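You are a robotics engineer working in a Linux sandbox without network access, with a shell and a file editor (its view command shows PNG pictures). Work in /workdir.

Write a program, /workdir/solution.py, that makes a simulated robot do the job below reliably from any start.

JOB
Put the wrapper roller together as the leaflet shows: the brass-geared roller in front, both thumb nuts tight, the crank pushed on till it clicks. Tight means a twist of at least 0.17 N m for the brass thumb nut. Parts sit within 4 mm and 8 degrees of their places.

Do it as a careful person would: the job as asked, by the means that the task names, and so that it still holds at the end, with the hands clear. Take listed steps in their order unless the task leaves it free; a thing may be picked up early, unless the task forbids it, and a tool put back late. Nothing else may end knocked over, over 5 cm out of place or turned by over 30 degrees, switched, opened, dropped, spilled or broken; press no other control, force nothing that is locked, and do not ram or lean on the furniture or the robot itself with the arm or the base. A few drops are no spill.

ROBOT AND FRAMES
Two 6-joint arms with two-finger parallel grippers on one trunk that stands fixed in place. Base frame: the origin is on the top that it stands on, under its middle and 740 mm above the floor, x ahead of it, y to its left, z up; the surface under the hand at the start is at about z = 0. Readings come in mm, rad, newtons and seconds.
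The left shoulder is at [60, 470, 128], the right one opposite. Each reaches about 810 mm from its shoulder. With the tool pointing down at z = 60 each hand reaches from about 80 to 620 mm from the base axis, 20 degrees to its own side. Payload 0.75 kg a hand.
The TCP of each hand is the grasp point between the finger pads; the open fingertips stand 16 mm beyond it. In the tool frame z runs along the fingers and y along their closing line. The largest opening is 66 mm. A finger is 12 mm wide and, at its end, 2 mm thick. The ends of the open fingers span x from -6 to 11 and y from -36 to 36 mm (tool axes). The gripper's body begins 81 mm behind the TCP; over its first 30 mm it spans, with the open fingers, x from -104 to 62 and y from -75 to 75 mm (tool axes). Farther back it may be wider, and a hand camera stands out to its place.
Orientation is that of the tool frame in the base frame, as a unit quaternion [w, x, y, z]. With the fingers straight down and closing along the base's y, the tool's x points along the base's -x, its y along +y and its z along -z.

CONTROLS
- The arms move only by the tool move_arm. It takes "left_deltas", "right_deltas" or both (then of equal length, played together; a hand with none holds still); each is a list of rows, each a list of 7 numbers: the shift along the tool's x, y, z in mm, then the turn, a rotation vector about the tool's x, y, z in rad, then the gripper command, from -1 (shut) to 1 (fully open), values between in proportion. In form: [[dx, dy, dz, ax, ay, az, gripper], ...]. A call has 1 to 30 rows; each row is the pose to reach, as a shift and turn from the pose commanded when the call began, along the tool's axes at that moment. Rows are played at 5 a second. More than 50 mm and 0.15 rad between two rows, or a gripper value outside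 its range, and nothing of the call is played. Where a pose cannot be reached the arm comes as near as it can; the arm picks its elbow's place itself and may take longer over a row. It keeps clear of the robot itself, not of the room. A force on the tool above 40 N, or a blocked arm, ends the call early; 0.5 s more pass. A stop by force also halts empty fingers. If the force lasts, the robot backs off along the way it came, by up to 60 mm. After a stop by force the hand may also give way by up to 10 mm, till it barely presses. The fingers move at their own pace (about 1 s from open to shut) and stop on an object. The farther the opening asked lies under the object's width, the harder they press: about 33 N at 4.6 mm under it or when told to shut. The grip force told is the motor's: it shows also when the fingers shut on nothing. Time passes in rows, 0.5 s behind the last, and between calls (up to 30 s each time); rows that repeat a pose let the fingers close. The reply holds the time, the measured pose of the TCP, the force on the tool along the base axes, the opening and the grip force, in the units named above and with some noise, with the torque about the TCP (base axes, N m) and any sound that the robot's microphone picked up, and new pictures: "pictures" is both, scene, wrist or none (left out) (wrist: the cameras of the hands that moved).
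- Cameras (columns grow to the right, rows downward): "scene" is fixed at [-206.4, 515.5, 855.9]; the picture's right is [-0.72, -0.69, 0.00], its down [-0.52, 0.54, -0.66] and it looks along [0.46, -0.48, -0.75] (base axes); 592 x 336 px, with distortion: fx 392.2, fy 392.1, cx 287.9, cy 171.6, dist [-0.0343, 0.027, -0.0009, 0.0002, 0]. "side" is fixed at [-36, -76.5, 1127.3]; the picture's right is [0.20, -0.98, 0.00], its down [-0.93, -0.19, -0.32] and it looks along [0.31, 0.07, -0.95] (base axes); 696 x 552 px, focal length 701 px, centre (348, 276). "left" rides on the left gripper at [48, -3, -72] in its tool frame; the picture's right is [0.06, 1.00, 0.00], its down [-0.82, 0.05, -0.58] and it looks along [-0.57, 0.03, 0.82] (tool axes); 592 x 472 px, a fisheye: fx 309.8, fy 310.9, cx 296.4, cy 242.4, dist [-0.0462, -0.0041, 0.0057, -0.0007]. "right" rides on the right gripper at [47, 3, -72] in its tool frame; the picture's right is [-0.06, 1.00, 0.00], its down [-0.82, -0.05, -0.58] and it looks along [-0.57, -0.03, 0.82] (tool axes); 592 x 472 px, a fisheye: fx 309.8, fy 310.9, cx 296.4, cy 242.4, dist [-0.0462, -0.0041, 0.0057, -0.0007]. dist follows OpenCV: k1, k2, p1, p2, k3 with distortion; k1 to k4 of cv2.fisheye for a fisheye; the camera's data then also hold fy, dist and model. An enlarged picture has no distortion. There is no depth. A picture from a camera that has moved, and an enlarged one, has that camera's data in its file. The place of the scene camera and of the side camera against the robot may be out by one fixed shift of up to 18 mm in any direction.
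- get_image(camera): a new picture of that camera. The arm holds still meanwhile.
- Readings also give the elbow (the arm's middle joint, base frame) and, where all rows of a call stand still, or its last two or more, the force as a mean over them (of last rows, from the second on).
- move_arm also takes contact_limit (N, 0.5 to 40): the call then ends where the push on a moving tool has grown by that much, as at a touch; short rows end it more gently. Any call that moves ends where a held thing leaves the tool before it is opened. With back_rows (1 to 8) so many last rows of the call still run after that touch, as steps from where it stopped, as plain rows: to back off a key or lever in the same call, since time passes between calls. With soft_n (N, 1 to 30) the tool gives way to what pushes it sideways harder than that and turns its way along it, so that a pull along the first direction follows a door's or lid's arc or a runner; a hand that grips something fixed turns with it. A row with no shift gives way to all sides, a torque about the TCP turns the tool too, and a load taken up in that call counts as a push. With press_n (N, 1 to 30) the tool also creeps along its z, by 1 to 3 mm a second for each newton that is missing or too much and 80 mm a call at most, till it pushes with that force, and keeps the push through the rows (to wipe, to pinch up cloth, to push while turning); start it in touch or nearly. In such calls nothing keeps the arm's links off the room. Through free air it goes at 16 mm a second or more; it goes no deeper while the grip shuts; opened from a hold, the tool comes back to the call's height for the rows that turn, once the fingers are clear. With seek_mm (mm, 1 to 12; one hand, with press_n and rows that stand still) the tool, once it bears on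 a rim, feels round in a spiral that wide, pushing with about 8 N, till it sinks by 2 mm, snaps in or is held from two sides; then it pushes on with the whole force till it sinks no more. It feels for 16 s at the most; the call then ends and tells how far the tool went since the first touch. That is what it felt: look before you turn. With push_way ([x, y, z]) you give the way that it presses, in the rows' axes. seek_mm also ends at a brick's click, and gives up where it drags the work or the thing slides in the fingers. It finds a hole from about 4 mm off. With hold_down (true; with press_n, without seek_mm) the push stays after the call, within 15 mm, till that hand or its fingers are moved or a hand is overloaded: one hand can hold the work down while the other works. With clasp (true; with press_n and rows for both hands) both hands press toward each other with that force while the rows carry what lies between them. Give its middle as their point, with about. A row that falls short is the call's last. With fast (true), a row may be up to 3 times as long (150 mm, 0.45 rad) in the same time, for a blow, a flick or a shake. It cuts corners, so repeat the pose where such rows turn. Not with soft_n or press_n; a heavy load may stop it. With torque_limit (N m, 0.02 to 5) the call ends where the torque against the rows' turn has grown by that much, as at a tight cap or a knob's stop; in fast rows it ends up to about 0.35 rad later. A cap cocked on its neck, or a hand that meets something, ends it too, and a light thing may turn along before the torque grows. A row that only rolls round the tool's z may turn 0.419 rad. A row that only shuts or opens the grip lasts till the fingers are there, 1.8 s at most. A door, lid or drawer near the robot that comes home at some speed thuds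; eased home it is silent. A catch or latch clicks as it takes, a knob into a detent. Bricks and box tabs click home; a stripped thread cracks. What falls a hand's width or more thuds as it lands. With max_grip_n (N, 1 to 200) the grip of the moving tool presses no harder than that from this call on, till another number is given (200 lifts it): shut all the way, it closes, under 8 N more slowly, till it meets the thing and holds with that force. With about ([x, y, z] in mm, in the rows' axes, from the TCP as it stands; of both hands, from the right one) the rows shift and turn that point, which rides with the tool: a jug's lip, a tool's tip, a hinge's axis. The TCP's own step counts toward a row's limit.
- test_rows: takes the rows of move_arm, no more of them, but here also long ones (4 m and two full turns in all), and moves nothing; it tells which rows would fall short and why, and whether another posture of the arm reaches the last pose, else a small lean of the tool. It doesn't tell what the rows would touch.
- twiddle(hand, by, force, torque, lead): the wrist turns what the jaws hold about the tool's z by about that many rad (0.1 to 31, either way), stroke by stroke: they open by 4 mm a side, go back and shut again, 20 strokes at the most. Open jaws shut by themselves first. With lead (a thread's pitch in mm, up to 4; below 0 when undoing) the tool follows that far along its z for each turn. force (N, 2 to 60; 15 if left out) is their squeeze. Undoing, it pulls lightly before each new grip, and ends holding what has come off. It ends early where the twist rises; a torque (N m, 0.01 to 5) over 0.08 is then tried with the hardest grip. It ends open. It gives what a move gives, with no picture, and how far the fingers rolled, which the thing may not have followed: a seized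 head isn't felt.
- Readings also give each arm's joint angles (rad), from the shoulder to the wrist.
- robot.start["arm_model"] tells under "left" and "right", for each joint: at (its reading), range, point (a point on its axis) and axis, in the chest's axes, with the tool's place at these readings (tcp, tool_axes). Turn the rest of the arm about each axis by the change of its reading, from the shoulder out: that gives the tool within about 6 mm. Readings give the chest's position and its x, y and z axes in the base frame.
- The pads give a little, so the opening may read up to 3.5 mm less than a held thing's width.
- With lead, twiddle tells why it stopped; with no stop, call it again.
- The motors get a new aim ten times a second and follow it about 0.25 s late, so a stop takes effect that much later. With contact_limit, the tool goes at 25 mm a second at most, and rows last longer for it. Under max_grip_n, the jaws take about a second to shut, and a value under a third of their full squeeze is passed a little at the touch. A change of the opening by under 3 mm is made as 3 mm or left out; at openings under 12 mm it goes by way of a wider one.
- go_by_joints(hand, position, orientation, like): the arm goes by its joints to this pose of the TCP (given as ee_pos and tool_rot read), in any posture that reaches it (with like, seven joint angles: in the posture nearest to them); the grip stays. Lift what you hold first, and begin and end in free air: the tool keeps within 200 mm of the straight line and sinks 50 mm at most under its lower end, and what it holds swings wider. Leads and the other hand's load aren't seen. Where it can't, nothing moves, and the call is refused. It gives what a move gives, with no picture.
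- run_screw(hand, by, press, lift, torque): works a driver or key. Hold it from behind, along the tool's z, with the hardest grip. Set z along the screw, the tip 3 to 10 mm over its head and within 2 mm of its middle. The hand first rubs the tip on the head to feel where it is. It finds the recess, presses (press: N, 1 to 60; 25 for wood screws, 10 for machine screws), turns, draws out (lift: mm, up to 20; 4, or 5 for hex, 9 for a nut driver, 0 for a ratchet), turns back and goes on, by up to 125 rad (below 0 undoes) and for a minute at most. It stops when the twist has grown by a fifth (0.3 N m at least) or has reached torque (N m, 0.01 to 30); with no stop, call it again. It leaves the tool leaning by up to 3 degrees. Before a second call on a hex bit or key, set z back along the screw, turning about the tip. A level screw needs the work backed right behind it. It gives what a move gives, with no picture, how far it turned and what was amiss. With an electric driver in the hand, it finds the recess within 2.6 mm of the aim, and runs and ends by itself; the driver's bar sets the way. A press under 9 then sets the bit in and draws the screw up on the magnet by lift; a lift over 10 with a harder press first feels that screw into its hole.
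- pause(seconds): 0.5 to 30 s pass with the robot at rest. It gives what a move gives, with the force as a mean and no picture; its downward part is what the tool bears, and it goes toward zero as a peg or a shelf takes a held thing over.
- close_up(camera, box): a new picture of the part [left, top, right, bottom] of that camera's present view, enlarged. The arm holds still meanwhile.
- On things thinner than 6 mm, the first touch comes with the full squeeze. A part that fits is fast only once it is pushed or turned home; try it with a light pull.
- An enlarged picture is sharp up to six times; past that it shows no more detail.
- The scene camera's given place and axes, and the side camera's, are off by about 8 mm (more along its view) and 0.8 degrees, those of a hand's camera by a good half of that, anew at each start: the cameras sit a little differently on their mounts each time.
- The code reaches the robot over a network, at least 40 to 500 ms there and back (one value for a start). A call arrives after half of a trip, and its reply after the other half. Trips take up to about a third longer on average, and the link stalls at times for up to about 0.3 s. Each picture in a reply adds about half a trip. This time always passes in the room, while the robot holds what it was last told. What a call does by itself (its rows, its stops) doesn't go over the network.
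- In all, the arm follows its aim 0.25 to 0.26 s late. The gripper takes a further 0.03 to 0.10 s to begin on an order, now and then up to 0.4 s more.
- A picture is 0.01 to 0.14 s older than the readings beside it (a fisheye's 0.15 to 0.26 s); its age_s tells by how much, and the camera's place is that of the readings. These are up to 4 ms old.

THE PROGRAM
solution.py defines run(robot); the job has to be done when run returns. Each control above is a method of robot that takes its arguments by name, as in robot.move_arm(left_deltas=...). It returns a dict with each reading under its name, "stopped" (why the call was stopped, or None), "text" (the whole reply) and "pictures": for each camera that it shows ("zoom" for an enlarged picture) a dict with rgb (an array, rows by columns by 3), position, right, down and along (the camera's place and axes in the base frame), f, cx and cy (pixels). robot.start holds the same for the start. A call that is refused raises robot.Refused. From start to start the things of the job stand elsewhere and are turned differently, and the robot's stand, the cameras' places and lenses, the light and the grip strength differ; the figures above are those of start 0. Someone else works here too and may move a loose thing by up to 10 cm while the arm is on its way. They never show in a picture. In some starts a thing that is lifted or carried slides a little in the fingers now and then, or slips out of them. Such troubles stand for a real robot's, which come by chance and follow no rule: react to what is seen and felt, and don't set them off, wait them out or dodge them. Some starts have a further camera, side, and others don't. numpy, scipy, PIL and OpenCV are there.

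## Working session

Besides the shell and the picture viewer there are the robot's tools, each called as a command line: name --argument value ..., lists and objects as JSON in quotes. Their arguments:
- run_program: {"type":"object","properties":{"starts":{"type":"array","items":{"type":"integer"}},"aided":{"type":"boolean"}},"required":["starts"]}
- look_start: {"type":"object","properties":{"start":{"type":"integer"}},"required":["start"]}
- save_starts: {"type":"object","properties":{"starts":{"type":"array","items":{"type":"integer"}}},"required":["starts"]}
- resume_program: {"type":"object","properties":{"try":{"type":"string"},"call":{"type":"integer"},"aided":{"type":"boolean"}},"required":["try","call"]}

Start 0 reads:
time_s: 0.0
left_ee_pos: [374.8, 290.1, 249.8]
left_tool_rot: [-0.009, 0.002, 1.0, 0.005]
left_ft_force: [0.3, 0.4, 1.1]
left_ft_torque: [0.0, 0.0, -0.01]
left_finger_gap: 66.0
left_grip_force: 0.1
left_joint angles: [0.52, 0.026, 0.0, 1.466, 0.0, 1.669, 0.515]
left_elbow: [119.0, 436.0, 426.0]
right_ee_pos: [287.2, -28.6, 266.9]
right_tool_rot: [-0.007, -0.005, 1.0, -0.013]
right_ft_force: [0.1, 1.0, -2.0]
right_ft_torque: [-0.11, 0.05, 0.04]
right_finger_gap: 66.0
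right_grip_force: 0.1
right_joint angles: [1.096, 0.784, 0.0, 0.194, 0.0, 2.196, 1.086]
right_elbow: [175.9, -243.9, 299.0]
chest position: [0.1, 0.0, 127.8]
chest axes: [[1.0, 0.0, 0.0], [0.0, 1.0, 0.0], [0.0, 0.0, 1.0]]
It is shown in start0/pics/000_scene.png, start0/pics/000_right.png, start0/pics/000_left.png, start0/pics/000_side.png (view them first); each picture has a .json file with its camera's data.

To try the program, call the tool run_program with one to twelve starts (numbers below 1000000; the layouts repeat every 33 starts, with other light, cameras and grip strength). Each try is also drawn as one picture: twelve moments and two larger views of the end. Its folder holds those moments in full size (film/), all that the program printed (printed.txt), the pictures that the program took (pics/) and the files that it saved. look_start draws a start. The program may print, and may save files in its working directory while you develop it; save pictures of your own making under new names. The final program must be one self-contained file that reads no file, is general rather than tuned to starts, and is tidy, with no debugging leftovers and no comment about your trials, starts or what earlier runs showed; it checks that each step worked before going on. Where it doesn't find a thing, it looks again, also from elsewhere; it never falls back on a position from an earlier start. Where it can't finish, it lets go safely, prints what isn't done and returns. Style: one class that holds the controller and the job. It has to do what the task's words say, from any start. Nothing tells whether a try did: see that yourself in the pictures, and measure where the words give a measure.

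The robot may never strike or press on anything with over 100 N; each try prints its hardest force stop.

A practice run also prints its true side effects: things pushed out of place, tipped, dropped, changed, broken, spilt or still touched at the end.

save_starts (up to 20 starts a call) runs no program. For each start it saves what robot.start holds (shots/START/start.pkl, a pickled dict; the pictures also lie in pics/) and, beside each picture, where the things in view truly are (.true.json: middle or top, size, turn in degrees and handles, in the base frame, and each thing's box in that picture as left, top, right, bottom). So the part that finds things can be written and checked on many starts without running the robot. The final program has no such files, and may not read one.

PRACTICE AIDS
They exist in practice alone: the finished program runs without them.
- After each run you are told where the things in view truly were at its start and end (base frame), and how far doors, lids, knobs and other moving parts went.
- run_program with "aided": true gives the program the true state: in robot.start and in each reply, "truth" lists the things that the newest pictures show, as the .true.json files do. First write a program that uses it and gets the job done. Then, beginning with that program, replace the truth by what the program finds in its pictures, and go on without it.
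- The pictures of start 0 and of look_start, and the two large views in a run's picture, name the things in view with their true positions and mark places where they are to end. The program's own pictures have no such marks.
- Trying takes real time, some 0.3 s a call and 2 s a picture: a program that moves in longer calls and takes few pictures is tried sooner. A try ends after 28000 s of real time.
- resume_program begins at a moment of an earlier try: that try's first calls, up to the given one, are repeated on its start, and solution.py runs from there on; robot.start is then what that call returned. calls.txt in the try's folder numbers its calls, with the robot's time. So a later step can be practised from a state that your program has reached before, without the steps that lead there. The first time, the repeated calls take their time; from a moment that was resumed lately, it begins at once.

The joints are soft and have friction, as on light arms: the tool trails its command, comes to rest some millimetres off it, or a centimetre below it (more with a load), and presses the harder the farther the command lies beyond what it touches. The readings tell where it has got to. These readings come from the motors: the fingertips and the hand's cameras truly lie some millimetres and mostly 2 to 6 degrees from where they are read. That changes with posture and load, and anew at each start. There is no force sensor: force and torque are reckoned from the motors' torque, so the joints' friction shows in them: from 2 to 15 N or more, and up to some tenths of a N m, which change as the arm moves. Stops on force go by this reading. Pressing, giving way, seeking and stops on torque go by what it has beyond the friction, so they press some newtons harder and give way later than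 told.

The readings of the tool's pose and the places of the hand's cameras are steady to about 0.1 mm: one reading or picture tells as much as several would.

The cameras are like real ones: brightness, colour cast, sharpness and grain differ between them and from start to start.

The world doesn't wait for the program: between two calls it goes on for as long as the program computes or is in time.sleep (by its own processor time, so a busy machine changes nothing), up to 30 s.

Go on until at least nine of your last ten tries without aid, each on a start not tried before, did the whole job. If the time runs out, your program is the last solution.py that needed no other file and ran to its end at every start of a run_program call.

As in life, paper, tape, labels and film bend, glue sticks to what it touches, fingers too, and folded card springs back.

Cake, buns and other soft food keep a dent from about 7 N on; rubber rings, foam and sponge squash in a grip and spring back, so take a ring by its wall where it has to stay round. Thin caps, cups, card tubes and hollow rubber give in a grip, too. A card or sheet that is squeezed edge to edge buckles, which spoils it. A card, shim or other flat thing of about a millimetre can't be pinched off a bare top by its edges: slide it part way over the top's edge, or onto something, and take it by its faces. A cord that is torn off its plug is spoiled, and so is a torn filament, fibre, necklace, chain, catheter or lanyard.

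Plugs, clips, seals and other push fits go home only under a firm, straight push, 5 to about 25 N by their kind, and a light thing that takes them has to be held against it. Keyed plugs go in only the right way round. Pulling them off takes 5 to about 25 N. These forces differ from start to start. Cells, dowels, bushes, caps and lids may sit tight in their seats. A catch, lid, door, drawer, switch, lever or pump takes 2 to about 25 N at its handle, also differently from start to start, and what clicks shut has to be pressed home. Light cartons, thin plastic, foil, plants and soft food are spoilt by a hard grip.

```bash
cd /workdir; ls -laR . | head -50; for f in start0/pics/*.json; do echo $f; cat $f; echo; done; nproc; free -g; python3 -V; pip list 2>/dev/null | head -50
```

```text
.:
total 16
drwxr-xr-x  4 agent agent 4096 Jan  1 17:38 .
drwxr-xr-x 22 root  root  4096 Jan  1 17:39 ..
drwxr-xr-x  2 agent agent 4096 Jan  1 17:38 pics
drwxr-xr-x  3 agent agent 4096 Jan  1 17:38 start0

./pics:
total 8
drwxr-xr-x 2 agent agent 4096 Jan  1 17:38 .
drwxr-xr-x 4 agent agent 4096 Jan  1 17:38 ..

./start0:
total 12
drwxr-xr-x 3 agent agent 4096 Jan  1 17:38 .
drwxr-xr-x 4 agent agent 4096 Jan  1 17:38 ..
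drwxr-xr-x 2 agent agent 4096 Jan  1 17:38 pics

./start0/pics:
total 1732
drwxr-xr-x 2 agent agent   4096 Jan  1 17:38 .
drwxr-xr-x 3 agent agent   4096 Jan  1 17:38 ..
-rw-r--r-- 1 agent agent    271 Jan  1  1970 000_left.json
-rw-r--r-- 1 agent agent 380979 Jan  1  1970 000_left.png
-rw-r--r-- 1 agent agent    273 Jan  1  1970 000_right.json
-rw-r--r-- 1 agent agent 440711 Jan  1  1970 000_right.png
-rw-r--r-- 1 agent agent    275 Jan  1  1970 000_scene.json
-rw-r--r-- 1 agent agent 288382 Jan  1  1970 000_scene.png
-rw-r--r-- 1 agent agent    193 Jan  1  1970 000_side.json
-rw-r--r-- 1 agent agent 627734 Jan  1  1970 000_side.png
start0/pics/000_left.json
{"position": [329.7, 287.2, 322.3], "right": [-0.0555, 0.9983, 0.0125], "down": [0.8262, 0.039, 0.562], "along": [0.5606, 0.0415, -0.8271], "f": 309.8, "cx": 296.4, "cy": 242.4, "fy": 310.9, "dist": [-0.0462, -0.0041, 0.0057, -0.0007], "model": "fisheye", "age_s": 0.164}
start0/pics/000_right.json
{"position": [240.4, -23.7, 338.5], "right": [0.0517, 0.9983, -0.0265], "down": [0.825, -0.0277, 0.5645], "along": [0.5629, -0.051, -0.8249], "f": 309.8, "cx": 296.4, "cy": 242.4, "fy": 310.9, "dist": [-0.0462, -0.0041, 0.0057, -0.0007], "model": "fisheye", "age_s": 0.157}
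start0/pics/000_scene.json
{"position": [-206.4, 515.5, 855.9], "right": [-0.7244, -0.6893, 0.0], "down": [-0.5172, 0.5436, -0.6611], "along": [0.4557, -0.4789, -0.7503], "f": 392.2, "cx": 287.9, "cy": 171.6, "fy": 392.1, "dist": [-0.0343, 0.027, -0.0009, 0.0002, 0], "model": "radial", "age_s": 0.066}
start0/pics/000_side.json
{"position": [-36.0, -76.5, 1127.3], "right": [0.2042, -0.9789, 0.0], "down": [-0.928, -0.1936, -0.3182], "along": [0.3115, 0.065, -0.948], "f": 701.3, "cx": 348.0, "cy": 276.0, "age_s": 0.096}
2
               total        used        free      shared  buff/cache   available
Mem:               3           0           3           0           0           3
Swap:              0           0           0
Python 3.13.15
```

View /workdir/start0/pics/000_scene.png

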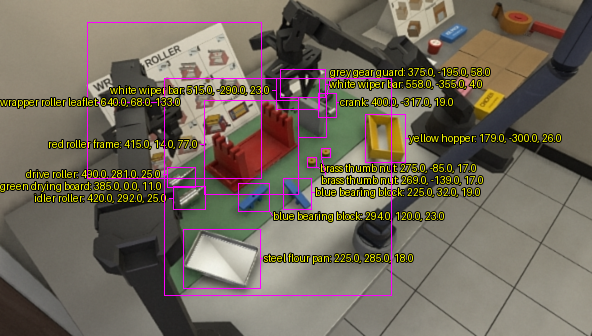

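View /workdir/start0/pics/000_right.png

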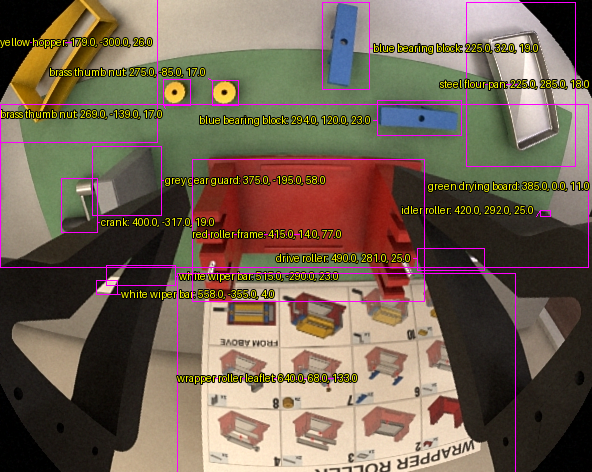

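View /workdir/start0/pics/000_left.png

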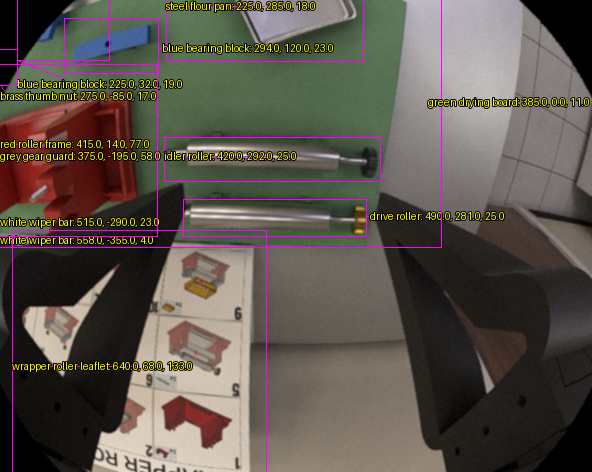

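View /workdir/start0/pics/000_side.png

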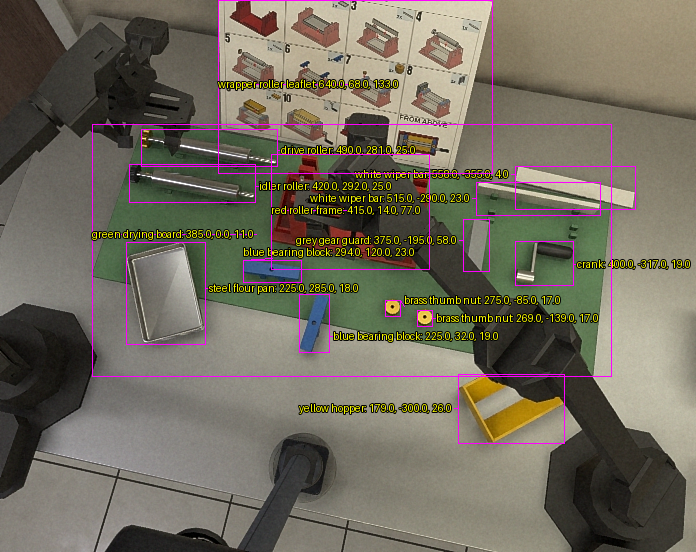

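save_starts --starts '[0,1,2,3,4,5,6,7,8,9,10,11]'

```text
shots/0: start.pkl, pics/000_scene.true.json, pics/000_right.true.json, pics/000_left.true.json, pics/000_side.true.json
shots/1: start.pkl, pics/000_scene.true.json, pics/000_right.true.json, pics/000_left.true.json, pics/000_side.true.json
shots/2: start.pkl, pics/000_scene.true.json, pics/000_right.true.json, pics/000_left.true.json, pics/000_side.true.json
shots/3: start.pkl, pics/000_scene.true.json, pics/000_right.true.json, pics/000_left.true.json, pics/000_side.true.json
shots/4: start.pkl, pics/000_scene.true.json, pics/000_right.true.json, pics/000_left.true.json, pics/000_side.true.json
shots/5: start.pkl, pics/000_scene.true.json, pics/000_right.true.json, pics/000_left.true.json, pics/000_side.true.json
shots/6: start.pkl, pics/000_scene.true.json, pics/000_right.true.json, pics/000_left.true.json, pics/000_side.true.json
shots/7: start.pkl, pics/000_scene.true.json, pics/000_right.true.json, pics/000_left.true.json, pics/000_side.true.json
shots/8: start.pkl, pics/000_scene.true.json, pics/000_right.true.json, pics/000_left.true.json, pics/000_side.true.json
shots/9: start.pkl, pics/000_scene.true.json, pics/000_right.true.json, pics/000_left.true.json, pics/000_side.true.json
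shots/10: start.pkl, pics/000_scene.true.json, pics/000_right.true.json, pics/000_left.true.json, pics/000_side.true.json
shots/11: start.pkl, pics/000_scene.true.json, pics/000_right.true.json, pics/000_left.true.json, pics/000_side.true.json
```

look_start --start 1

```text
time_s: 0.0
left_ee_pos: [342.7, 238.7, 249.9]
left_tool_rot: [-0.008, 0.002, 1.0, 0.005]
left_ft_force: [0.8, -0.3, -0.5]
left_ft_torque: [-0.03, -0.02, -0.01]
left_finger_gap: 66.1
left_grip_force: 0.0
left_joint angles: [0.684, 0.035, 0.0, 1.456, 0.002, 1.67, 0.681]
left_elbow: [113.9, 426.1, 426.0]
right_ee_pos: [341.4, -85.3, 247.8]
right_tool_rot: [-0.006, -0.004, 1.0, -0.009]
right_ft_force: [0.2, -0.8, -0.2]
right_ft_torque: [0.03, 0.03, -0.02]
right_finger_gap: 66.1
right_grip_force: 0.1
right_joint angles: [0.939, 0.485, 0.0, 0.81, 0.0, 1.869, 0.929]
right_elbow: [173.9, -315.1, 366.2]
chest position: [-0.1, 0.1, 127.9]
chest axes: [[1.0, 0.0, 0.0], [0.0, 1.0, 0.0], [0.0, 0.0, 1.0]]
pictures: runs/002_start1/pics/000_scene.png, runs/002_start1/pics/000_right.png, runs/002_start1/pics/000_left.png, runs/002_start1/pics/000_side.png
```

View /workdir/runs/002_start1/pics/000_side.png

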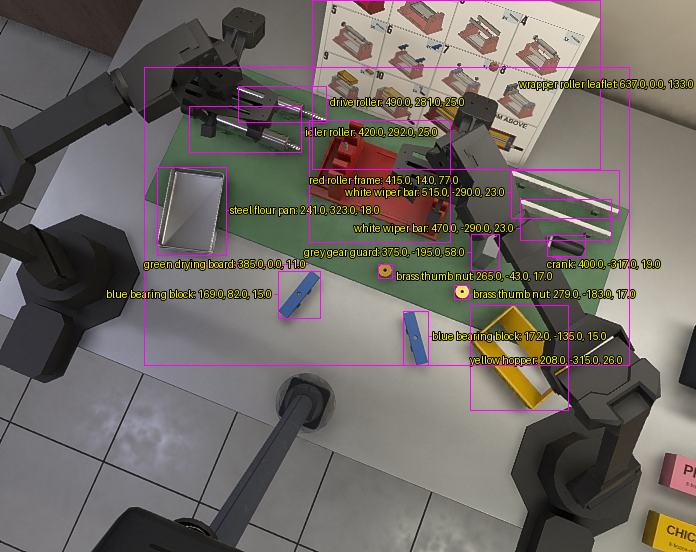

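```bash
cd /workdir; cat shots/0/pics/000_side.true.json; echo; python3 -c "
import json
for s in range(12):
    print('---',s)
    d=json.load(open(f'shots/{s}/pics/000_side.true.json'))
    for t in d['things']: print({k:v for k,v in t.items() if k!='box'})
" | head -70
```

```text
{"time_s": 0.0, "things": [{"name": "steel flour pan", "centre": [225.0, 285.0, 18.0], "size": [152.0, 100.0, 20.0], "yaw": -153.0, "tilt": 5, "foot_top_z": [0.0, 35.0], "handles": [[203.0, 328.0, 20.0]], "box": [126, 242, 205, 344]}, {"name": "white wiper bar", "centre": [515.0, -290.0, 23.0], "size": [204.0, 8.0, 30.0], "yaw": -90.0, "tilt": 0, "foot_top_z": [8.0, 38.0], "box": [476, 182, 600, 215]}, {"name": "drive roller", "centre": [490.0, 281.0, 25.0], "size": [30.0, 30.0, 239.0], "yaw": 0.0, "tilt": 90, "foot_top_z": [8.0, 42.0], "box": [141, 129, 277, 166]}, {"name": "blue bearing block", "centre": [294.0, 120.0, 23.0], "size": [20.0, 92.0, 29.0], "yaw": -177.0, "tilt": 0, "foot_top_z": [8.0, 37.0], "box": [243, 260, 301, 282]}, {"name": "white wiper bar", "centre": [558.0, -355.0, 4.0], "size": [204.0, 8.0, 30.0], "yaw": 87.0, "tilt": 90, "foot_top_z": [0.0, 8.0], "box": [515, 166, 635, 209]}, {"name": "idler roller", "centre": [420.0, 292.0, 25.0], "size": [30.0, 30.0, 217.0], "yaw": 0.0, "tilt": 90, "foot_top_z": [8.0, 42.0], "box": [129, 164, 255, 202]}, {"name": "blue bearing block", "centre": [225.0, 32.0, 19.0], "size": [20.0, 92.0, 29.0], "yaw": 83.0, "tilt": 15, "foot_top_z": [-7.0, 45.0], "box": [299, 294, 329, 352]}, {"name": "yellow hopper", "centre": [179.0, -300.0, 26.0], "size": [153.0, 94.0, 44.0], "yaw": -51.0, "tilt": 5, "foot_top_z": [0.0, 52.0], "handles": [[226.0, -359.0, 40.0]], "box": [458, 374, 564, 443]}, {"name": "grey gear guard", "centre": [375.0, -195.0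, 58.0], "size": [24.0, 84.0, 100.0], "yaw": -90.0, "tilt": 0, "foot_top_z": [8.0, 108.0], "box": [463, 219, 489, 271]}, {"name": "brass thumb nut", "centre": [275.0, -85.0, 17.0], "size": [24.0, 22.0, 18.0], "yaw": -90.0, "tilt": 0, "foot_top_z": [8.0, 26.0], "box": [385, 300, 400, 316]}, {"name": "brass thumb nut", "centre": [269.0, -139.0, 17.0], "size": [24.0, 22.0, 18.0], "yaw": -77.0, "tilt": 0, "foot_top_z": [8.0, 26.0], "box": [417, 310, 432, 326]}, {"name": "crank", "centre": [400.0, -317.0, 19.0], "size": [78.0, 22.0, 85.0], "yaw": 0.0, "tilt": 90, "foot_top_z": [8.0, 30.0], "box": [515, 241, 573, 285]}, {"name": "red roller frame", "centre": [415.0, 14.0, 77.0], "size": [248.0, 130.0, 138.0], "yaw": -90.0, "tilt": 0, "foot_top_z": [8.0, 146.0], "box": [271, 154, 429, 269]}, {"name": "green drying board", "centre": [385.0, 0.0, 11.0], "size": [840.0, 310.0, 22.0], "yaw": -90.0, "tilt": 0, "foot_top_z": [0.0, 22.0], "box": [92, 124, 611, 376]}, {"name": "wrapper roller leaflet", "centre": [640.0, 68.0, 133.0], "size": [420.0, 193.0, 265.0], "yaw": -90.0, "tilt": 0, "foot_top_z": [0.0, 265.0], "box": [218, 0, 492, 173]}]}
--- 0
{'name': 'steel flour pan', 'centre': [225.0, 285.0, 18.0], 'size': [152.0, 100.0, 20.0], 'yaw': -153.0, 'tilt': 5, 'foot_top_z': [0.0, 35.0], 'handles': [[203.0, 328.0, 20.0]]}
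{'name': 'white wiper bar', 'centre': [515.0, -290.0, 23.0], 'size': [204.0, 8.0, 30.0], 'yaw': -90.0, 'tilt': 0, 'foot_top_z': [8.0, 38.0]}
{'name': 'drive roller', 'centre': [490.0, 281.0, 25.0], 'size': [30.0, 30.0, 239.0], 'yaw': 0.0, 'tilt': 90, 'foot_top_z': [8.0, 42.0]}
{'name': 'blue bearing block', 'centre': [294.0, 120.0, 23.0], 'size': [20.0, 92.0, 29.0], 'yaw': -177.0, 'tilt': 0, 'foot_top_z': [8.0, 37.0]}
{'name': 'white wiper bar', 'centre': [558.0, -355.0, 4.0], 'size': [204.0, 8.0, 30.0], 'yaw': 87.0, 'tilt': 90, 'foot_top_z': [0.0, 8.0]}
{'name': 'idler roller', 'centre': [420.0, 292.0, 25.0], 'size': [30.0, 30.0, 217.0], 'yaw': 0.0, 'tilt': 90, 'foot_top_z': [8.0, 42.0]}
{'name': 'blue bearing block', 'centre': [225.0, 32.0, 19.0], 'size': [20.0, 92.0, 29.0], 'yaw': 83.0, 'tilt': 15, 'foot_top_z': [-7.0, 45.0]}
{'name': 'yellow hopper', 'centre': [179.0, -300.0, 26.0], 'size': [153.0, 94.0, 44.0], 'yaw': -51.0, 'tilt': 5, 'foot_top_z': [0.0, 52.0], 'handles': [[226.0, -359.0, 40.0]]}
{'name': 'grey gear guard', 'centre': [375.0, -195.0, 58.0], 'size': [24.0, 84.0, 100.0], 'yaw': -90.0, 'tilt': 0, 'foot_top_z': [8.0, 108.0]}
{'name': 'brass thumb nut', 'centre': [275.0, -85.0, 17.0], 'size': [24.0, 22.0, 18.0], 'yaw': -90.0, 'tilt': 0, 'foot_top_z': [8.0, 26.0]}
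{'name': 'brass thumb nut', 'centre': [269.0, -139.0, 17.0], 'size': [24.0, 22.0, 18.0], 'yaw': -77.0, 'tilt': 0, 'foot_top_z': [8.0, 26.0]}
{'name': 'crank', 'centre': [400.0, -317.0, 19.0], 'size': [78.0, 22.0, 85.0], 'yaw': 0.0, 'tilt': 90, 'foot_top_z': [8.0, 30.0]}
{'name': 'red roller frame', 'centre': [415.0, 14.0, 77.0], 'size': [248.0, 130.0, 138.0], 'yaw': -90.0, 'tilt': 0, 'foot_top_z': [8.0, 146.0]}
{'name': 'green drying board', 'centre': [385.0, 0.0, 11.0], 'size': [840.0, 310.0, 22.0], 'yaw': -90.0, 'tilt': 0, 'foot_top_z': [0.0, 22.0]}
{'name': 'wrapper roller leaflet', 'centre': [640.0, 68.0, 133.0], 'size': [420.0, 193.0, 265.0], 'yaw': -90.0, 'tilt': 0, 'foot_top_z': [0.0, 265.0]}
--- 1
{'name': 'steel flour pan', 'centre': [241.0, 323.0, 18.0], 'size': [152.0, 100.0, 20.0], 'yaw': -166.0, 'tilt': 0, 'foot_top_z': [8.0, 28.0], 'handles': [[229.0, 370.0, 22.0]]}
{'name': 'white wiper bar', 'centre': [515.0, -290.0, 23.0], 'size': [204.0, 8.0, 30.0], 'yaw': -90.0, 'tilt': 0, 'foot_top_z': [8.0, 38.0]}
{'name': 'drive roller', 'centre': [490.0, 281.0, 25.0], 'size': [30.0, 30.0, 239.0], 'yaw': 0.0, 'tilt': 90, 'foot_top_z': [8.0, 42.0]}
{'name': 'blue bearing block', 'centre': [172.0, -135.0, 15.0], 'size': [20.0, 92.0, 29.0], 'yaw': -54.0, 'tilt': 0, 'foot_top_z': [0.0, 29.0]}
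{'name': 'white wiper bar', 'centre': [470.0, -290.0, 23.0], 'size': [204.0, 8.0, 30.0], 'yaw': -90.0, 'tilt': 0, 'foot_top_z': [8.0, 38.0]}
{'name': 'idler roller', 'centre': [420.0, 292.0, 25.0], 'size': [30.0, 30.0, 217.0], 'yaw': 0.0, 'tilt': 90, 'foot_top_z': [8.0, 42.0]}
{'name': 'blue bearing block', 'centre': [169.0, 82.0, 15.0], 'size': [20.0, 92.0, 29.0], 'yaw': -106.0, 'tilt': 0, 'foot_top_z': [0.0, 29.0]}
{'name': 'yellow hopper', 'centre': [208.0, -315.0, 26.0], 'size': [153.0, 94.0, 44.0], 'yaw': -119.0, 'tilt': 5, 'foot_top_z': [0.0, 52.0], 'handles': [[171.0, -380.0, 40.0]]}
{'name': 'grey gear guard', 'centre': [375.0, -195.0, 58.0], 'size': [24.0, 84.0, 100.0], 'yaw': -90.0, 'tilt': 0, 'foot_top_z': [8.0, 108.0]}
{'name': 'brass thumb nut', 'centre': [265.0, -43.0, 17.0], 'size': [24.0, 22.0, 18.0], 'yaw': -132.0, 'tilt': 0, 'foot_top_z': [8.0, 26.0]}
{'name': 'brass thumb nut', 'centre': [279.0, -183.0, 17.0], 'size': [24.0, 22.0, 18.0], 'yaw': -178.0, 'tilt': 0, 'foot_top_z': [8.0, 26.0]}
{'name': 'crank', 'centre': [400.0, -317.0, 19.0], 'size': [78.0, 22.0, 85.0], 'yaw': 0.0, 'tilt': 90, 'foot_top_z': [8.0, 30.0]}
{'name': 'red roller frame', 'centre': [415.0, 14.0, 77.0], 'size': [248.0, 130.0, 138.0], 'yaw': -90.0, 'tilt': 0, 'foot_top_z': [8.0, 146.0]}
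{'name': 'green drying board', 'centre': [385.0, 0.0, 11.0], 'size': [840.0, 310.0, 22.0], 'yaw': -90.0, 'tilt': 0, 'foot_top_z': [0.0, 22.0]}
{'name': 'wrapper roller leaflet', 'centre': [637.0, 0.0, 133.0], 'size': [420.0, 193.0, 265.0], 'yaw': -90.0, 'tilt': 0, 'foot_top_z': [0.0, 265.0]}
--- 2
{'name': 'steel flour pan', 'centre': [293.0, 260.0, 18.0], 'size': [152.0, 100.0, 20.0], 'yaw': -166.0, 'tilt': 0, 'foot_top_z': [8.0, 28.0], 'handles': [[281.0, 307.0, 22.0]]}
{'name': 'white wiper bar', 'centre': [515.0, -290.0, 23.0], 'size': [204.0, 8.0, 30.0], 'yaw': -90.0, 'tilt': 0, 'foot_top_z': [8.0, 38.0]}
{'name': 'drive roller', 'centre': [490.0, 281.0, 25.0], 'size': [30.0, 30.0, 239.0], 'yaw': 0.0, 'tilt': 90, 'foot_top_z': [8.0, 42.0]}
{'name': 'blue bearing block', 'centre': [202.0, 8.0, 15.0], 'size': [20.0, 92.0, 29.0], 'yaw': 73.0, 'tilt': 0, 'foot_top_z': [0.0, 29.0]}
{'name': 'white wiper bar', 'centre': [470.0, -290.0, 23.0], 'size': [204.0, 8.0, 30.0], 'yaw': -90.0, 'tilt': 0, 'foot_top_z': [8.0, 38.0]}
{'name': 'idler roller', 'centre': [420.0, 292.0, 25.0], 'size': [30.0, 30.0, 217.0], 'yaw': 0.0, 'tilt': 90, 'foot_top_z': [8.0, 42.0]}
{'name': 'blue bearing block', 'centre': [224.0, 87.0, 19.0], 'size': [20.0, 92.0, 29.0], 'yaw': -127.0, 'tilt': 15, 'foot_top_z': [-7.0, 45.0]}
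{'name': 'yellow hopper', 'centre': [208.0, -327.0, 26.0], 'size': [153.0, 94.0, 44.0], 'yaw': 89.0, 'tilt': 5, 'foot_top_z': [0.0, 52.0], 'handles': [[208.0, -252.0, 40.0]]}
{'name': 'grey gear guard', 'centre': [375.0, -195.0, 58.0], 'size': [24.0, 84.0, 100.0], 'yaw': -90.0, 'tilt': 0, 'foot_top_z': [8.0, 108.0]}
{'name': 'brass thumb nut', 'centre': [295.0, -109.0, 17.0], 'size': [24.0, 22.0, 18.0], 'yaw': -118.0, 'tilt': 0, 'foot_top_z': [8.0, 26.0]}
{'name': 'brass thumb nut', 'centre': [275.0, -155.0, 17.0], 'size': [24.0, 22.0, 18.0], 'yaw': -90.0, 'tilt': 0, 'foot_top_z': [8.0, 26.0]}
{'name': 'crank', 'centre': [400.0, -317.0, 19.0], 'size': [78.0, 22.0, 85.0], 'yaw': 0.0, 'tilt': 90, 'foot_top_z': [8.0, 30.0]}
{'name': 'delivery label', 'centre': [295.0, -650.0, 75.0], 'size': [76.0, 114.0, 0.0], 'yaw': -90.0, 'tilt': 0, 'foot_top_z': [75.0, 76.0]}
{'name': 'red roller frame', 'centre': [415.0, 14.0, 77.0], 'size': [248.0, 130.0, 138.0], 'yaw': -90.0, 'tilt': 0, 'foot_top_z': [8.0, 146.0]}
{'name': 'label feeder', 'centre': [321.0, -650.0, 38.0], 'size': [120.0, 118.0, 75.0], 'yaw': -90.0, 'tilt': 0, 'foot_top_z': [0.0, 75.0]}
{'name': 'green drying board', 'centre': [385.0, 0.0, 11.0], 'size': [840.0, 310.0, 22.0], 'yaw': -90.0, 'tilt': 0, 'foot_top_z': [0.0, 22.0]}
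--- 3
{'name': 'steel flour pan', 'centre': [274.0, 395.0, 18.0], 'size': [152.0, 100.0, 20.0], 'yaw': 43.0, 'tilt': 0, 'foot_top_z': [8.0, 28.0], 'handles': [[307.0, 360.0, 22.0]]}
{'name': 'white wiper bar', 'centre': [536.0, -331.0, 23.0], 'size': [204.0, 8.0, 30.0], 'yaw': 114.0, 'tilt': 0, 'foot_top_z': [8.0, 38.0]}
{'name': 'drive roller', 'centre': [490.0, 281.0, 25.0], 'size': [30.0, 30.0, 239.0], 'yaw': 0.0, 'tilt': 90, 'foot_top_z': [8.0, 42.0]}
{'name': 'blue bearing block', 'centre': [262.0, 213.0, 23.0], 'size': [20.0, 92.0, 29.0], 'yaw': 5.0, 'tilt': 0, 'foot_top_z': [8.0, 37.0]}
{'name': 'white wiper bar', 'centre': [470.0, -290.0, 23.0], 'size': [204.0, 8.0, 30.0], 'yaw': -90.0, 'tilt': 0, 'foot_top_z': [8.0, 38.0]}
{'name': 'idler roller', 'centre': [420.0, 292.0, 25.0], 'size': [30.0, 30.0, 217.0], 'yaw': 0.0, 'tilt': 90, 'foot_top_z': [8.0, 42.0]}
{'name': 'blue bearing block', 'centre': [159.0, 18.0, 15.0], 'size': [20.0, 92.0, 29.0], 'yaw': 86.0, 'tilt': 0, 'foot_top_z': [0.0, 29.0]}
{'name': 'yellow hopper', 'centre': [205.0, -322.0, 26.0], 'size': [153.0, 94.0, 44.0], 'yaw': -117.0, 'tilt': 5, 'foot_top_z': [0.0, 52.0], 'handles': [[171.0, -389.0, 40.0]]}
{'name': 'grey gear guard', 'centre': [375.0, -195.0, 58.0], 'size': [24.0, 84.0, 100.0], 'yaw': -90.0, 'tilt': 0, 'foot_top_z': [8.0, 108.0]}
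{'name': 'brass thumb nut', 'centre': [282.0, -74.0, 17.0], 'size': [24.0, 22.0, 18.0], 'yaw': -77.0, 'tilt': 0, 'foot_top_z': [8.0, 26.0]}
{'name': 'brass thumb nut', 'centre': [263.0, -189.0, 17.0], 'size': [24.0, 22.0, 18.0], 'yaw': -112.0, 'tilt': 0, 'foot_top_z': [8.0, 26.0]}
{'name': 'crank', 'centre': [400.0, -317.0, 19.0], 'size': [78.0, 22.0, 85.0], 'yaw': 0.0, 'tilt': 90, 'foot_top_z': [8.0, 30.0]}
{'name': 'red roller frame', 'centre': [415.0, 14.0, 77.0], 'size': [248.0, 130.0, 138.0], 'yaw': -90.0, 'tilt': 0, 'foot_top_z': [8.0, 146.0]}
{'name': 'green drying board', 'centre': [385.0, 0.0, 11.0], 'size': [840.0, 310.0, 22.0], 'yaw': -90.0, 'tilt': 0, 'foot_top_z': [0.0, 22.0]}
{'name': 'wrapper roller leaflet', 'centre': [637.0, 0.0, 133.0], 'size': [420.0, 193.0, 265.0], 'yaw': -90.0, 'tilt': 0, 'foot_top_z': [0.0, 265.0]}
--- 4
{'name': 'steel flour pan', 'centre': [262.0, 386.0, 18.0], 'size': [152.0, 100.0, 20.0], 'yaw': 109.0, 'tilt': 0, 'foot_top_z': [8.0, 28.0], 'handles': [[308.0, 402.0, 22.0]]}
{'name': 'white wiper bar', 'centre': [515.0, -290.0, 23.0], 'size': [204.0, 8.0, 30.0], 'yaw': -90.0, 'tilt': 0, 'foot_top_z': [8.0, 38.0]}
{'name': 'drive roller', 'centre': [490.0, 281.0, 25.0], 'size': [30.0, 30.0, 239.0], 'yaw': 0.0, 'tilt': 90, 'foot_top_z': [8.0, 42.0]}
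{'name': 'blue bearing block', 'centre': [132.0, 184.0, 15.0], 'size': [20.0, 92.0, 29.0], 'yaw': 50.0, 'tilt': 0, 'foot_top_z': [0.0, 29.0]}Traceback (most recent call last):
  File "<string>", line 6, in <module>
    for t in d['things']: print({k:v for k,v in t.items() if k!='box'})
                          ~~~~~^^^^^^^^^^^^^^^^^^^^^^^^^^^^^^^^^^^^^^^^
BrokenPipeError: [Errno 32] Broken pipe
```

save_starts --starts '[12,13,14,15,16,17,18,19,20,21,22,23,24,25,26,27,28,29,30,31]'

```text
shots/12: start.pkl, pics/000_scene.true.json, pics/000_right.true.json, pics/000_left.true.json, pics/000_side.true.json
shots/13: start.pkl, pics/000_scene.true.json, pics/000_right.true.json, pics/000_left.true.json, pics/000_side.true.json
shots/14: start.pkl, pics/000_scene.true.json, pics/000_right.true.json, pics/000_left.true.json, pics/000_side.true.json
shots/15: start.pkl, pics/000_scene.true.json, pics/000_right.true.json, pics/000_left.true.json, pics/000_side.true.json
shots/16: start.pkl, pics/000_scene.true.json, pics/000_right.true.json, pics/000_left.true.json, pics/000_side.true.json
shots/17: start.pkl, pics/000_scene.true.json, pics/000_right.true.json, pics/000_left.true.json, pics/000_side.true.json
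shots/18: start.pkl, pics/000_scene.true.json, pics/000_right.true.json, pics/000_left.true.json, pics/000_side.true.json
shots/19: start.pkl, pics/000_scene.true.json, pics/000_right.true.json, pics/000_left.true.json, pics/000_side.true.json
shots/20: start.pkl, pics/000_scene.true.json, pics/000_right.true.json, pics/000_left.true.json, pics/000_side.true.json
shots/21: start.pkl, pics/000_scene.true.json, pics/000_right.true.json, pics/000_left.true.json, pics/000_side.true.json
shots/22: start.pkl, pics/000_scene.true.json, pics/000_right.true.json, pics/000_left.true.json, pics/000_side.true.json
shots/23: start.pkl, pics/000_scene.true.json, pics/000_right.true.json, pics/000_left.true.json, pics/000_side.true.json
shots/24: start.pkl, pics/000_scene.true.json, pics/000_right.true.json, pics/000_left.true.json, pics/000_side.true.json
shots/25: start.pkl, pics/000_scene.true.json, pics/000_right.true.json, pics/000_left.true.json, pics/000_side.true.json
shots/26: start.pkl, pics/000_scene.true.json, pics/000_right.true.json, pics/000_left.true.json, pics/000_side.true.json
shots/27: start.pkl, pics/000_scene.true.json, pics/000_right.true.json, pics/000_left.true.json, pics/000_side.true.json
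shots/28: start.pkl, pics/000_scene.true.json, pics/000_right.true.json, pics/000_left.true.json, pics/000_side.true.json
shots/29: start.pkl, pics/000_scene.true.json, pics/000_right.true.json, pics/000_left.true.json, pics/000_side.true.json
shots/30: start.pkl, pics/000_scene.true.json, pics/000_right.true.json, pics/000_left.true.json, pics/000_side.true.json
shots/31: start.pkl, pics/000_scene.true.json, pics/000_right.true.json, pics/000_left.true.json, pics/000_side.true.json
```

save_starts --starts '[32,33,34,35,36,37,38,39,40,41]'

```text
shots/32: start.pkl, pics/000_scene.true.json, pics/000_right.true.json, pics/000_left.true.json, pics/000_side.true.json
shots/33: start.pkl, pics/000_scene.true.json, pics/000_right.true.json, pics/000_left.true.json, pics/000_side.true.json
shots/34: start.pkl, pics/000_scene.true.json, pics/000_right.true.json, pics/000_left.true.json, pics/000_side.true.json
shots/35: start.pkl, pics/000_scene.true.json, pics/000_right.true.json, pics/000_left.true.json, pics/000_side.true.json
shots/36: start.pkl, pics/000_scene.true.json, pics/000_right.true.json, pics/000_left.true.json, pics/000_side.true.json
shots/37: start.pkl, pics/000_scene.true.json, pics/000_right.true.json, pics/000_left.true.json, pics/000_side.true.json
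shots/38: start.pkl, pics/000_scene.true.json, pics/000_right.true.json, pics/000_left.true.json, pics/000_side.true.json
shots/39: start.pkl, pics/000_scene.true.json, pics/000_right.true.json, pics/000_left.true.json, pics/000_side.true.json
shots/40: start.pkl, pics/000_scene.true.json, pics/000_right.true.json, pics/000_left.true.json, pics/000_side.true.json
shots/41: start.pkl, pics/000_scene.true.json, pics/000_right.true.json, pics/000_left.true.json, pics/000_side.true.json
```

```bash
cd /workdir; mkdir -p tools; cat > tools/truth.py <<'E'
import json,glob
def things(s):
    out={}
    for c in ['side','scene','left','right']:
        try: d=json.load(open(f'/workdir/shots/{s}/pics/000_{c}.true.json'))
        except FileNotFoundError: continue
        for t in d['things']:
            out[(t['name'],tuple(t['centre']))]=t
    return list(out.values())
E
python3 -c "
import sys; sys.path.insert(0,'tools')
from truth import *
import collections
D=collections.defaultdict(list)
for s in range(42):
    for t in things(s): D[t['name']].append((s,tuple(int(x) for x in t['centre']),int(t['yaw']),t['tilt']))
for k,v in D.items():
    print('==',k,len(v))
    G=collections.defaultdict(list)
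    for s,c,y,t in v: G[(c,y,t)].append(s)
    if k in ('brass thumb nut','blue bearing block','steel flour pan','yellow hopper','white wiper bar','drive roller','idler roller','crank','grey gear guard','red roller frame','green drying board','wrapper roller leaflet'):
      print(' | '.join(f'{g[0]} y{g[1]} t{g[2]} {ss if len(ss)<3 else str(len(ss))+\"x\"}'.replace(', ',',') for g,ss in G.items()))
"
```

```text
== steel flour pan 42
(225,285,18) y-153 t5 [0,33] | (241,323,18) y-166 t0 [1,34] | (293,260,18) y-166 t0 [2,35] | (274,395,18) y43 t0 [3,36] | (262,386,18) y109 t0 [4,37] | (274,270,18) y-166 t0 [5,38] | (267,343,18) y145 t0 [6,39] | (212,306,17) y17 t4 [7,40] | (216,292,18) y-172 t0 [8,41] | (273,328,18) y35 t0 [9] | (285,293,18) y12 t0 [10] | (218,351,17) y-33 t4 [11] | (307,354,18) y-176 t0 [12] | (236,322,18) y83 t0 [13] | (291,388,18) y-50 t0 [14] | (256,292,18) y77 t0 [15] | (237,303,18) y91 t0 [16] | (280,316,18) y24 t0 [17] | (252,304,18) y-114 t0 [18] | (209,342,16) y89 t6 [19] | (309,368,18) y-67 t0 [20] | (276,277,18) y-22 t0 [21] | (238,286,18) y-83 t0 [22] | (271,327,18) y-117 t0 [23] | (234,363,18) y78 t0 [24] | (248,283,18) y94 t0 [25] | (207,271,16) y167 t4 [26] | (235,303,18) y-14 t0 [27] | (267,346,18) y-108 t0 [28] | (265,388,18) y75 t0 [29] | (222,327,17) y121 t5 [30] | (244,320,18) y-66 t0 [31] | (260,338,18) y71 t0 [32]
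== white wiper bar 84
(515,-290,23) y-90 t0 29x | (558,-355,4) y87 t90 [0,33] | (470,-290,23) y-90 t0 29x | (536,-331,23) y114 t0 [3,36] | (490,-397,23) y83 t0 [6,39] | (557,-356,15) y96 t0 [6,39] | (489,-336,23) y88 t0 [7,40] | (465,-340,23) y-90 t0 3x | (420,-340,23) y-90 t0 [8,41] | (554,-328,15) y89 t0 [9] | (515,-340,23) y-90 t0 3x | (470,-340,23) y-90 t0 3x | (271,-451,23) y-94 t0 [15] | (550,-363,15) y85 t0 [23] | (561,-466,4) y-124 t90 [25] | (334,-438,23) y87 t0 [25]
== drive roller 42
(490,281,25) y0 t90 35x | (440,231,25) y0 t90 3x | (490,231,25) y0 t90 4x
== blue bearing block 84
(294,120,23) y-177 t0 [0,33] | (225,32,19) y83 t15 [0,33] | (172,-135,15) y-54 t0 [1,34] | (169,82,15) y-106 t0 [1,34] | (202,8,15) y73 t0 [2,35] | (224,87,19) y-127 t15 [2,35] | (262,213,23) y5 t0 [3,36] | (159,18,15) y86 t0 [3,36] | (132,184,15) y50 t0 [4,37] | (238,39,23) y166 t0 [4,37] | (280,145,23) y0 t0 [5,38] | (225,52,19) y55 t15 [5,38] | (127,-63,15) y-2 t0 [6,39] | (266,113,23) y25 t0 [6,39] | (274,-15,23) y-99 t0 [7,40] | (127,80,15) y104 t0 [7,40] | (139,-155,15) y73 t0 [8,41] | (128,-232,15) y129 t0 [8,41] | (207,-65,10) y-5 t90 [9] | (210,156,10) y160 t90 [9] | (286,137,23) y173 t0 [10] | (167,-129,15) y-89 t0 [10] | (171,-119,15) y70 t0 [11] | (284,-10,23) y-12 t0 [11] | (151,-46,15) y-75 t0 [12] | (274,184,23) y175 t0 [12] | (271,-36,23) y-22 t0 [13] | (128,-178,15) y-40 t0 [13] | (280,177,23) y-94 t0 [14] | (142,-40,15) y-166 t0 [14] | (116,-180,15) y168 t0 [15] | (144,-70,15) y-172 t0 [15] | (217,114,19) y-53 t15 [16] | (176,-67,15) y-85 t0 [16] | (172,-28,15) y147 t0 [17] | (290,63,23) y161 t0 [17] | (164,-18,15) y-73 t0 [18] | (126,109,15) y166 t0 [18] | (209,162,10) y-21 t90 [19] | (201,37,15) y-45 t86 [19] | (154,-63,15) y107 t0 [20] | (83,105,15) y-51 t0 [20]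 | (169,65,15) y-151 t0 [21] | (248,-201,23) y101 t0 [21] | (283,90,23) y-125 t0 [22] | (261,-25,23) y-83 t0 [22] | (256,171,23) y41 t0 [23] | (133,-32,15) y72 t0 [23] | (218,161,19) y-133 t15 [24] | (284,-53,23) y125 t0 [24] | (298,-82,23) y174 t0 [25] | (158,92,15) y-24 t0 [25] | (209,132,10) y-161 t90 [26] | (267,-226,23) y115 t0 [26] | (278,27,23) y-101 t0 [27] | (148,-40,15) y-19 t0 [27] | (286,71,23) y-28 t0 [28] | (174,56,15) y-145 t0 [28] | (130,10,15) y-173 t0 [29] | (97,-102,15) y-62 t0 [29] | (257,162,23) y144 t0 [30] | (237,56,23) y-8 t0 [30] | (134,-36,15) y9 t0 [31] | (128,-141,15) y-86 t0 [31] | (266,115,23) y91 t0 [32] | (214,-3,19) y73 t15 [32]
== idler roller 42
(420,292,25) y0 t90 35x | (370,242,25) y0 t90 3x | (420,242,25) y0 t90 4x
== yellow hopper 42
(179,-300,26) y-51 t5 [0,33] | (208,-315,26) y-119 t5 [1,34] | (208,-327,26) y89 t5 [2,35] | (205,-322,26) y-117 t5 [3,36] | (243,-422,26) y97 t5 [4,37] | (204,-325,26) y-55 t5 [5,38] | (213,-334,26) y-116 t5 [6,39] | (255,-294,30) y-169 t0 [7,40] | (212,-401,30) y-68 t0 [8,41] | (258,-353,30) y167 t0 [9] | (248,-367,26) y-81 t5 [10] | (215,-323,26) y123 t5 [11] | (199,-313,26) y47 t5 [12] | (272,-462,30) y-108 t6 [13] | (247,-392,26) y-99 t5 [14] | (142,-306,27) y169 t4 [15] | (231,-457,26) y-72 t5 [16] | (216,-290,26) y-89 t5 [17] | (255,-351,30) y23 t0 [18] | (242,-385,26) y157 t5 [19] | (247,-385,26) y162 t5 [20] | (229,-411,26) y-94 t5 [21] | (226,-261,30) y21 t5 [22] | (235,-337,30) y2 t0 [23] | (230,-369,26) y-51 t5 [24] | (206,-334,28) y149 t4 [25] | (234,-386,26) y121 t5 [26] | (247,-344,30) y3 t0 [27] | (227,-322,26) y62 t5 [28] | (222,-381,26) y108 t5 [29] | (192,-323,28) y167 t4 [30] | (213,-323,26) y-96 t5 [31] | (213,-298,26) y126 t5 [32]
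== grey gear guard 42
(375,-195,58) y-90 t0 35x | (325,-245,58) y-90 t0 3x | (375,-245,58) y-90 t0 4x
== brass thumb nut 84
(275,-85,17) y-90 t0 10x | (269,-139,17) y-77 t0 [0,33] | (265,-43,17) y-132 t0 [1,34] | (279,-183,17) y-178 t0 [1,34] | (295,-109,17) y-118 t0 [2,35] | (275,-155,17) y-90 t0 15x | (282,-74,17) y-77 t0 [3,36] | (263,-189,17) y-112 t0 [3,36] | (275,-129,17) y-13 t0 [4,37] | (269,-204,17) y75 t0 [4,37] | (294,-44,17) y3 t0 [5,38] | (274,-109,17) y-139 t0 [6,39] | (262,-59,17) y14 t0 [7,40] | (225,-135,17) y-90 t0 [8,41] | (225,-205,17) y-90 t0 3x | (291,-143,17) y-49 t0 [10] | (296,-226,17) y-23 t0 [10] | (282,-111,17) y-109 t0 [11] | (295,-190,17) y63 t0 [11] | (295,-172,17) y2 t0 [12] | (275,-135,17) y-90 t0 [13] | (288,-199,17) y-89 t0 [13] | (258,-134,17) y-145 t0 [14] | (229,-162,17) y56 t0 [15] | (278,-69,17) y7 t0 [16] | (262,-257,17) y130 t0 [16] | (265,-33,17) y61 t0 [17] | (274,-66,17) y79 t0 [18] | (256,-144,17) y36 t0 [18] | (258,-54,17) y-1 t0 [19] | (267,-165,17) y118 t0 [20] | (284,-144,17) y166 t0 [21] | (263,-134,17) y-12 t0 [22] | (283,-16,17) y21 t0 [23] | (264,-137,17) y-35 t0 [23] | (285,-144,17) y-141 t0 [24] | (288,-209,17) y21 t0 [24] | (270,-162,17) y-24 t0 [25] | (275,-205,17) y-90 t0 [25] | (287,-129,17) y128 t0 [26] | (270,-24,17) y127 t0 [27] | (289,-206,17) y5 t0 [27] | (270,-51,17) y-120 t0 [28] | (260,-116,17) y126 t0 [29] | (259,-159,17) y95 t0 [29] | (272,-30,17) y-148 t0 [30] | (259,-101,17) y-14 t0 [31]
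== crank 42
(400,-317,19) y0 t90 35x | (350,-367,19) y0 t90 3x | (400,-367,19) y0 t90 4x
== red roller frame 42
(415,14,77) y-90 t0 35x | (365,-36,77) y-90 t0 3x | (415,-36,77) y-90 t0 4x
== green drying board 35
(385,0,11) y-90 t0 28x | (335,-50,11) y-90 t0 3x | (385,-50,11) y-90 t0 4x
== wrapper roller leaflet 28
(640,68,133) y-90 t0 [0,33] | (637,0,133) y-90 t0 15x | (644,2,133) y-90 t0 [9] | (637,-50,133) y-90 t0 [10] | (644,4,133) y-90 t0 [12] | (640,-50,133) y-90 t0 [13] | (642,-9,133) y-89 t0 [14] | (591,-42,133) y-89 t0 [15] | (645,-7,133) y-90 t0 [24] | (641,-34,133) y-90 t0 [25] | (645,19,133) y-90 t0 [26] | (639,13,133) y-90 t0 [29] | (641,-10,133) y-89 t0 [32]
== delivery label 14
== label feeder 14
== prawn dumpling pack 7
```

```bash
cd /workdir; cat > solution.py <<'E'
import numpy as np, os, sys, time
from scipy.spatial.transform import Rotation as Rot

def run(robot):
    print(os.getcwd(), os.listdir('.'), sys.version, os.cpu_count())
    print([a for a in dir(robot) if not a.startswith('_')])
    s = robot.start
    print(s.keys())
    print(s.get('truth'))
    r = robot.move_arm(right_deltas=[[0,-40*i,0,0,0,0,1] for i in range(1,9)], pictures='both')
    print(r['text'])
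    print({k:(v.keys() if isinstance(v,dict) else type(v)) for k,v in r.items()})
    for box in ([218,0,358,100],[350,0,492,100],[218,70,358,173],[350,70,492,173],[265,140,440,275],[120,120,290,215],[450,160,640,300]):
        r = robot.close_up(camera='side', box=box)
        print(r['text'])
        p=r['pictures']['zoom']
        print({k:(v if k!='rgb' else v.shape) for k,v in p.items()})
E
```

```text
(no output)
```

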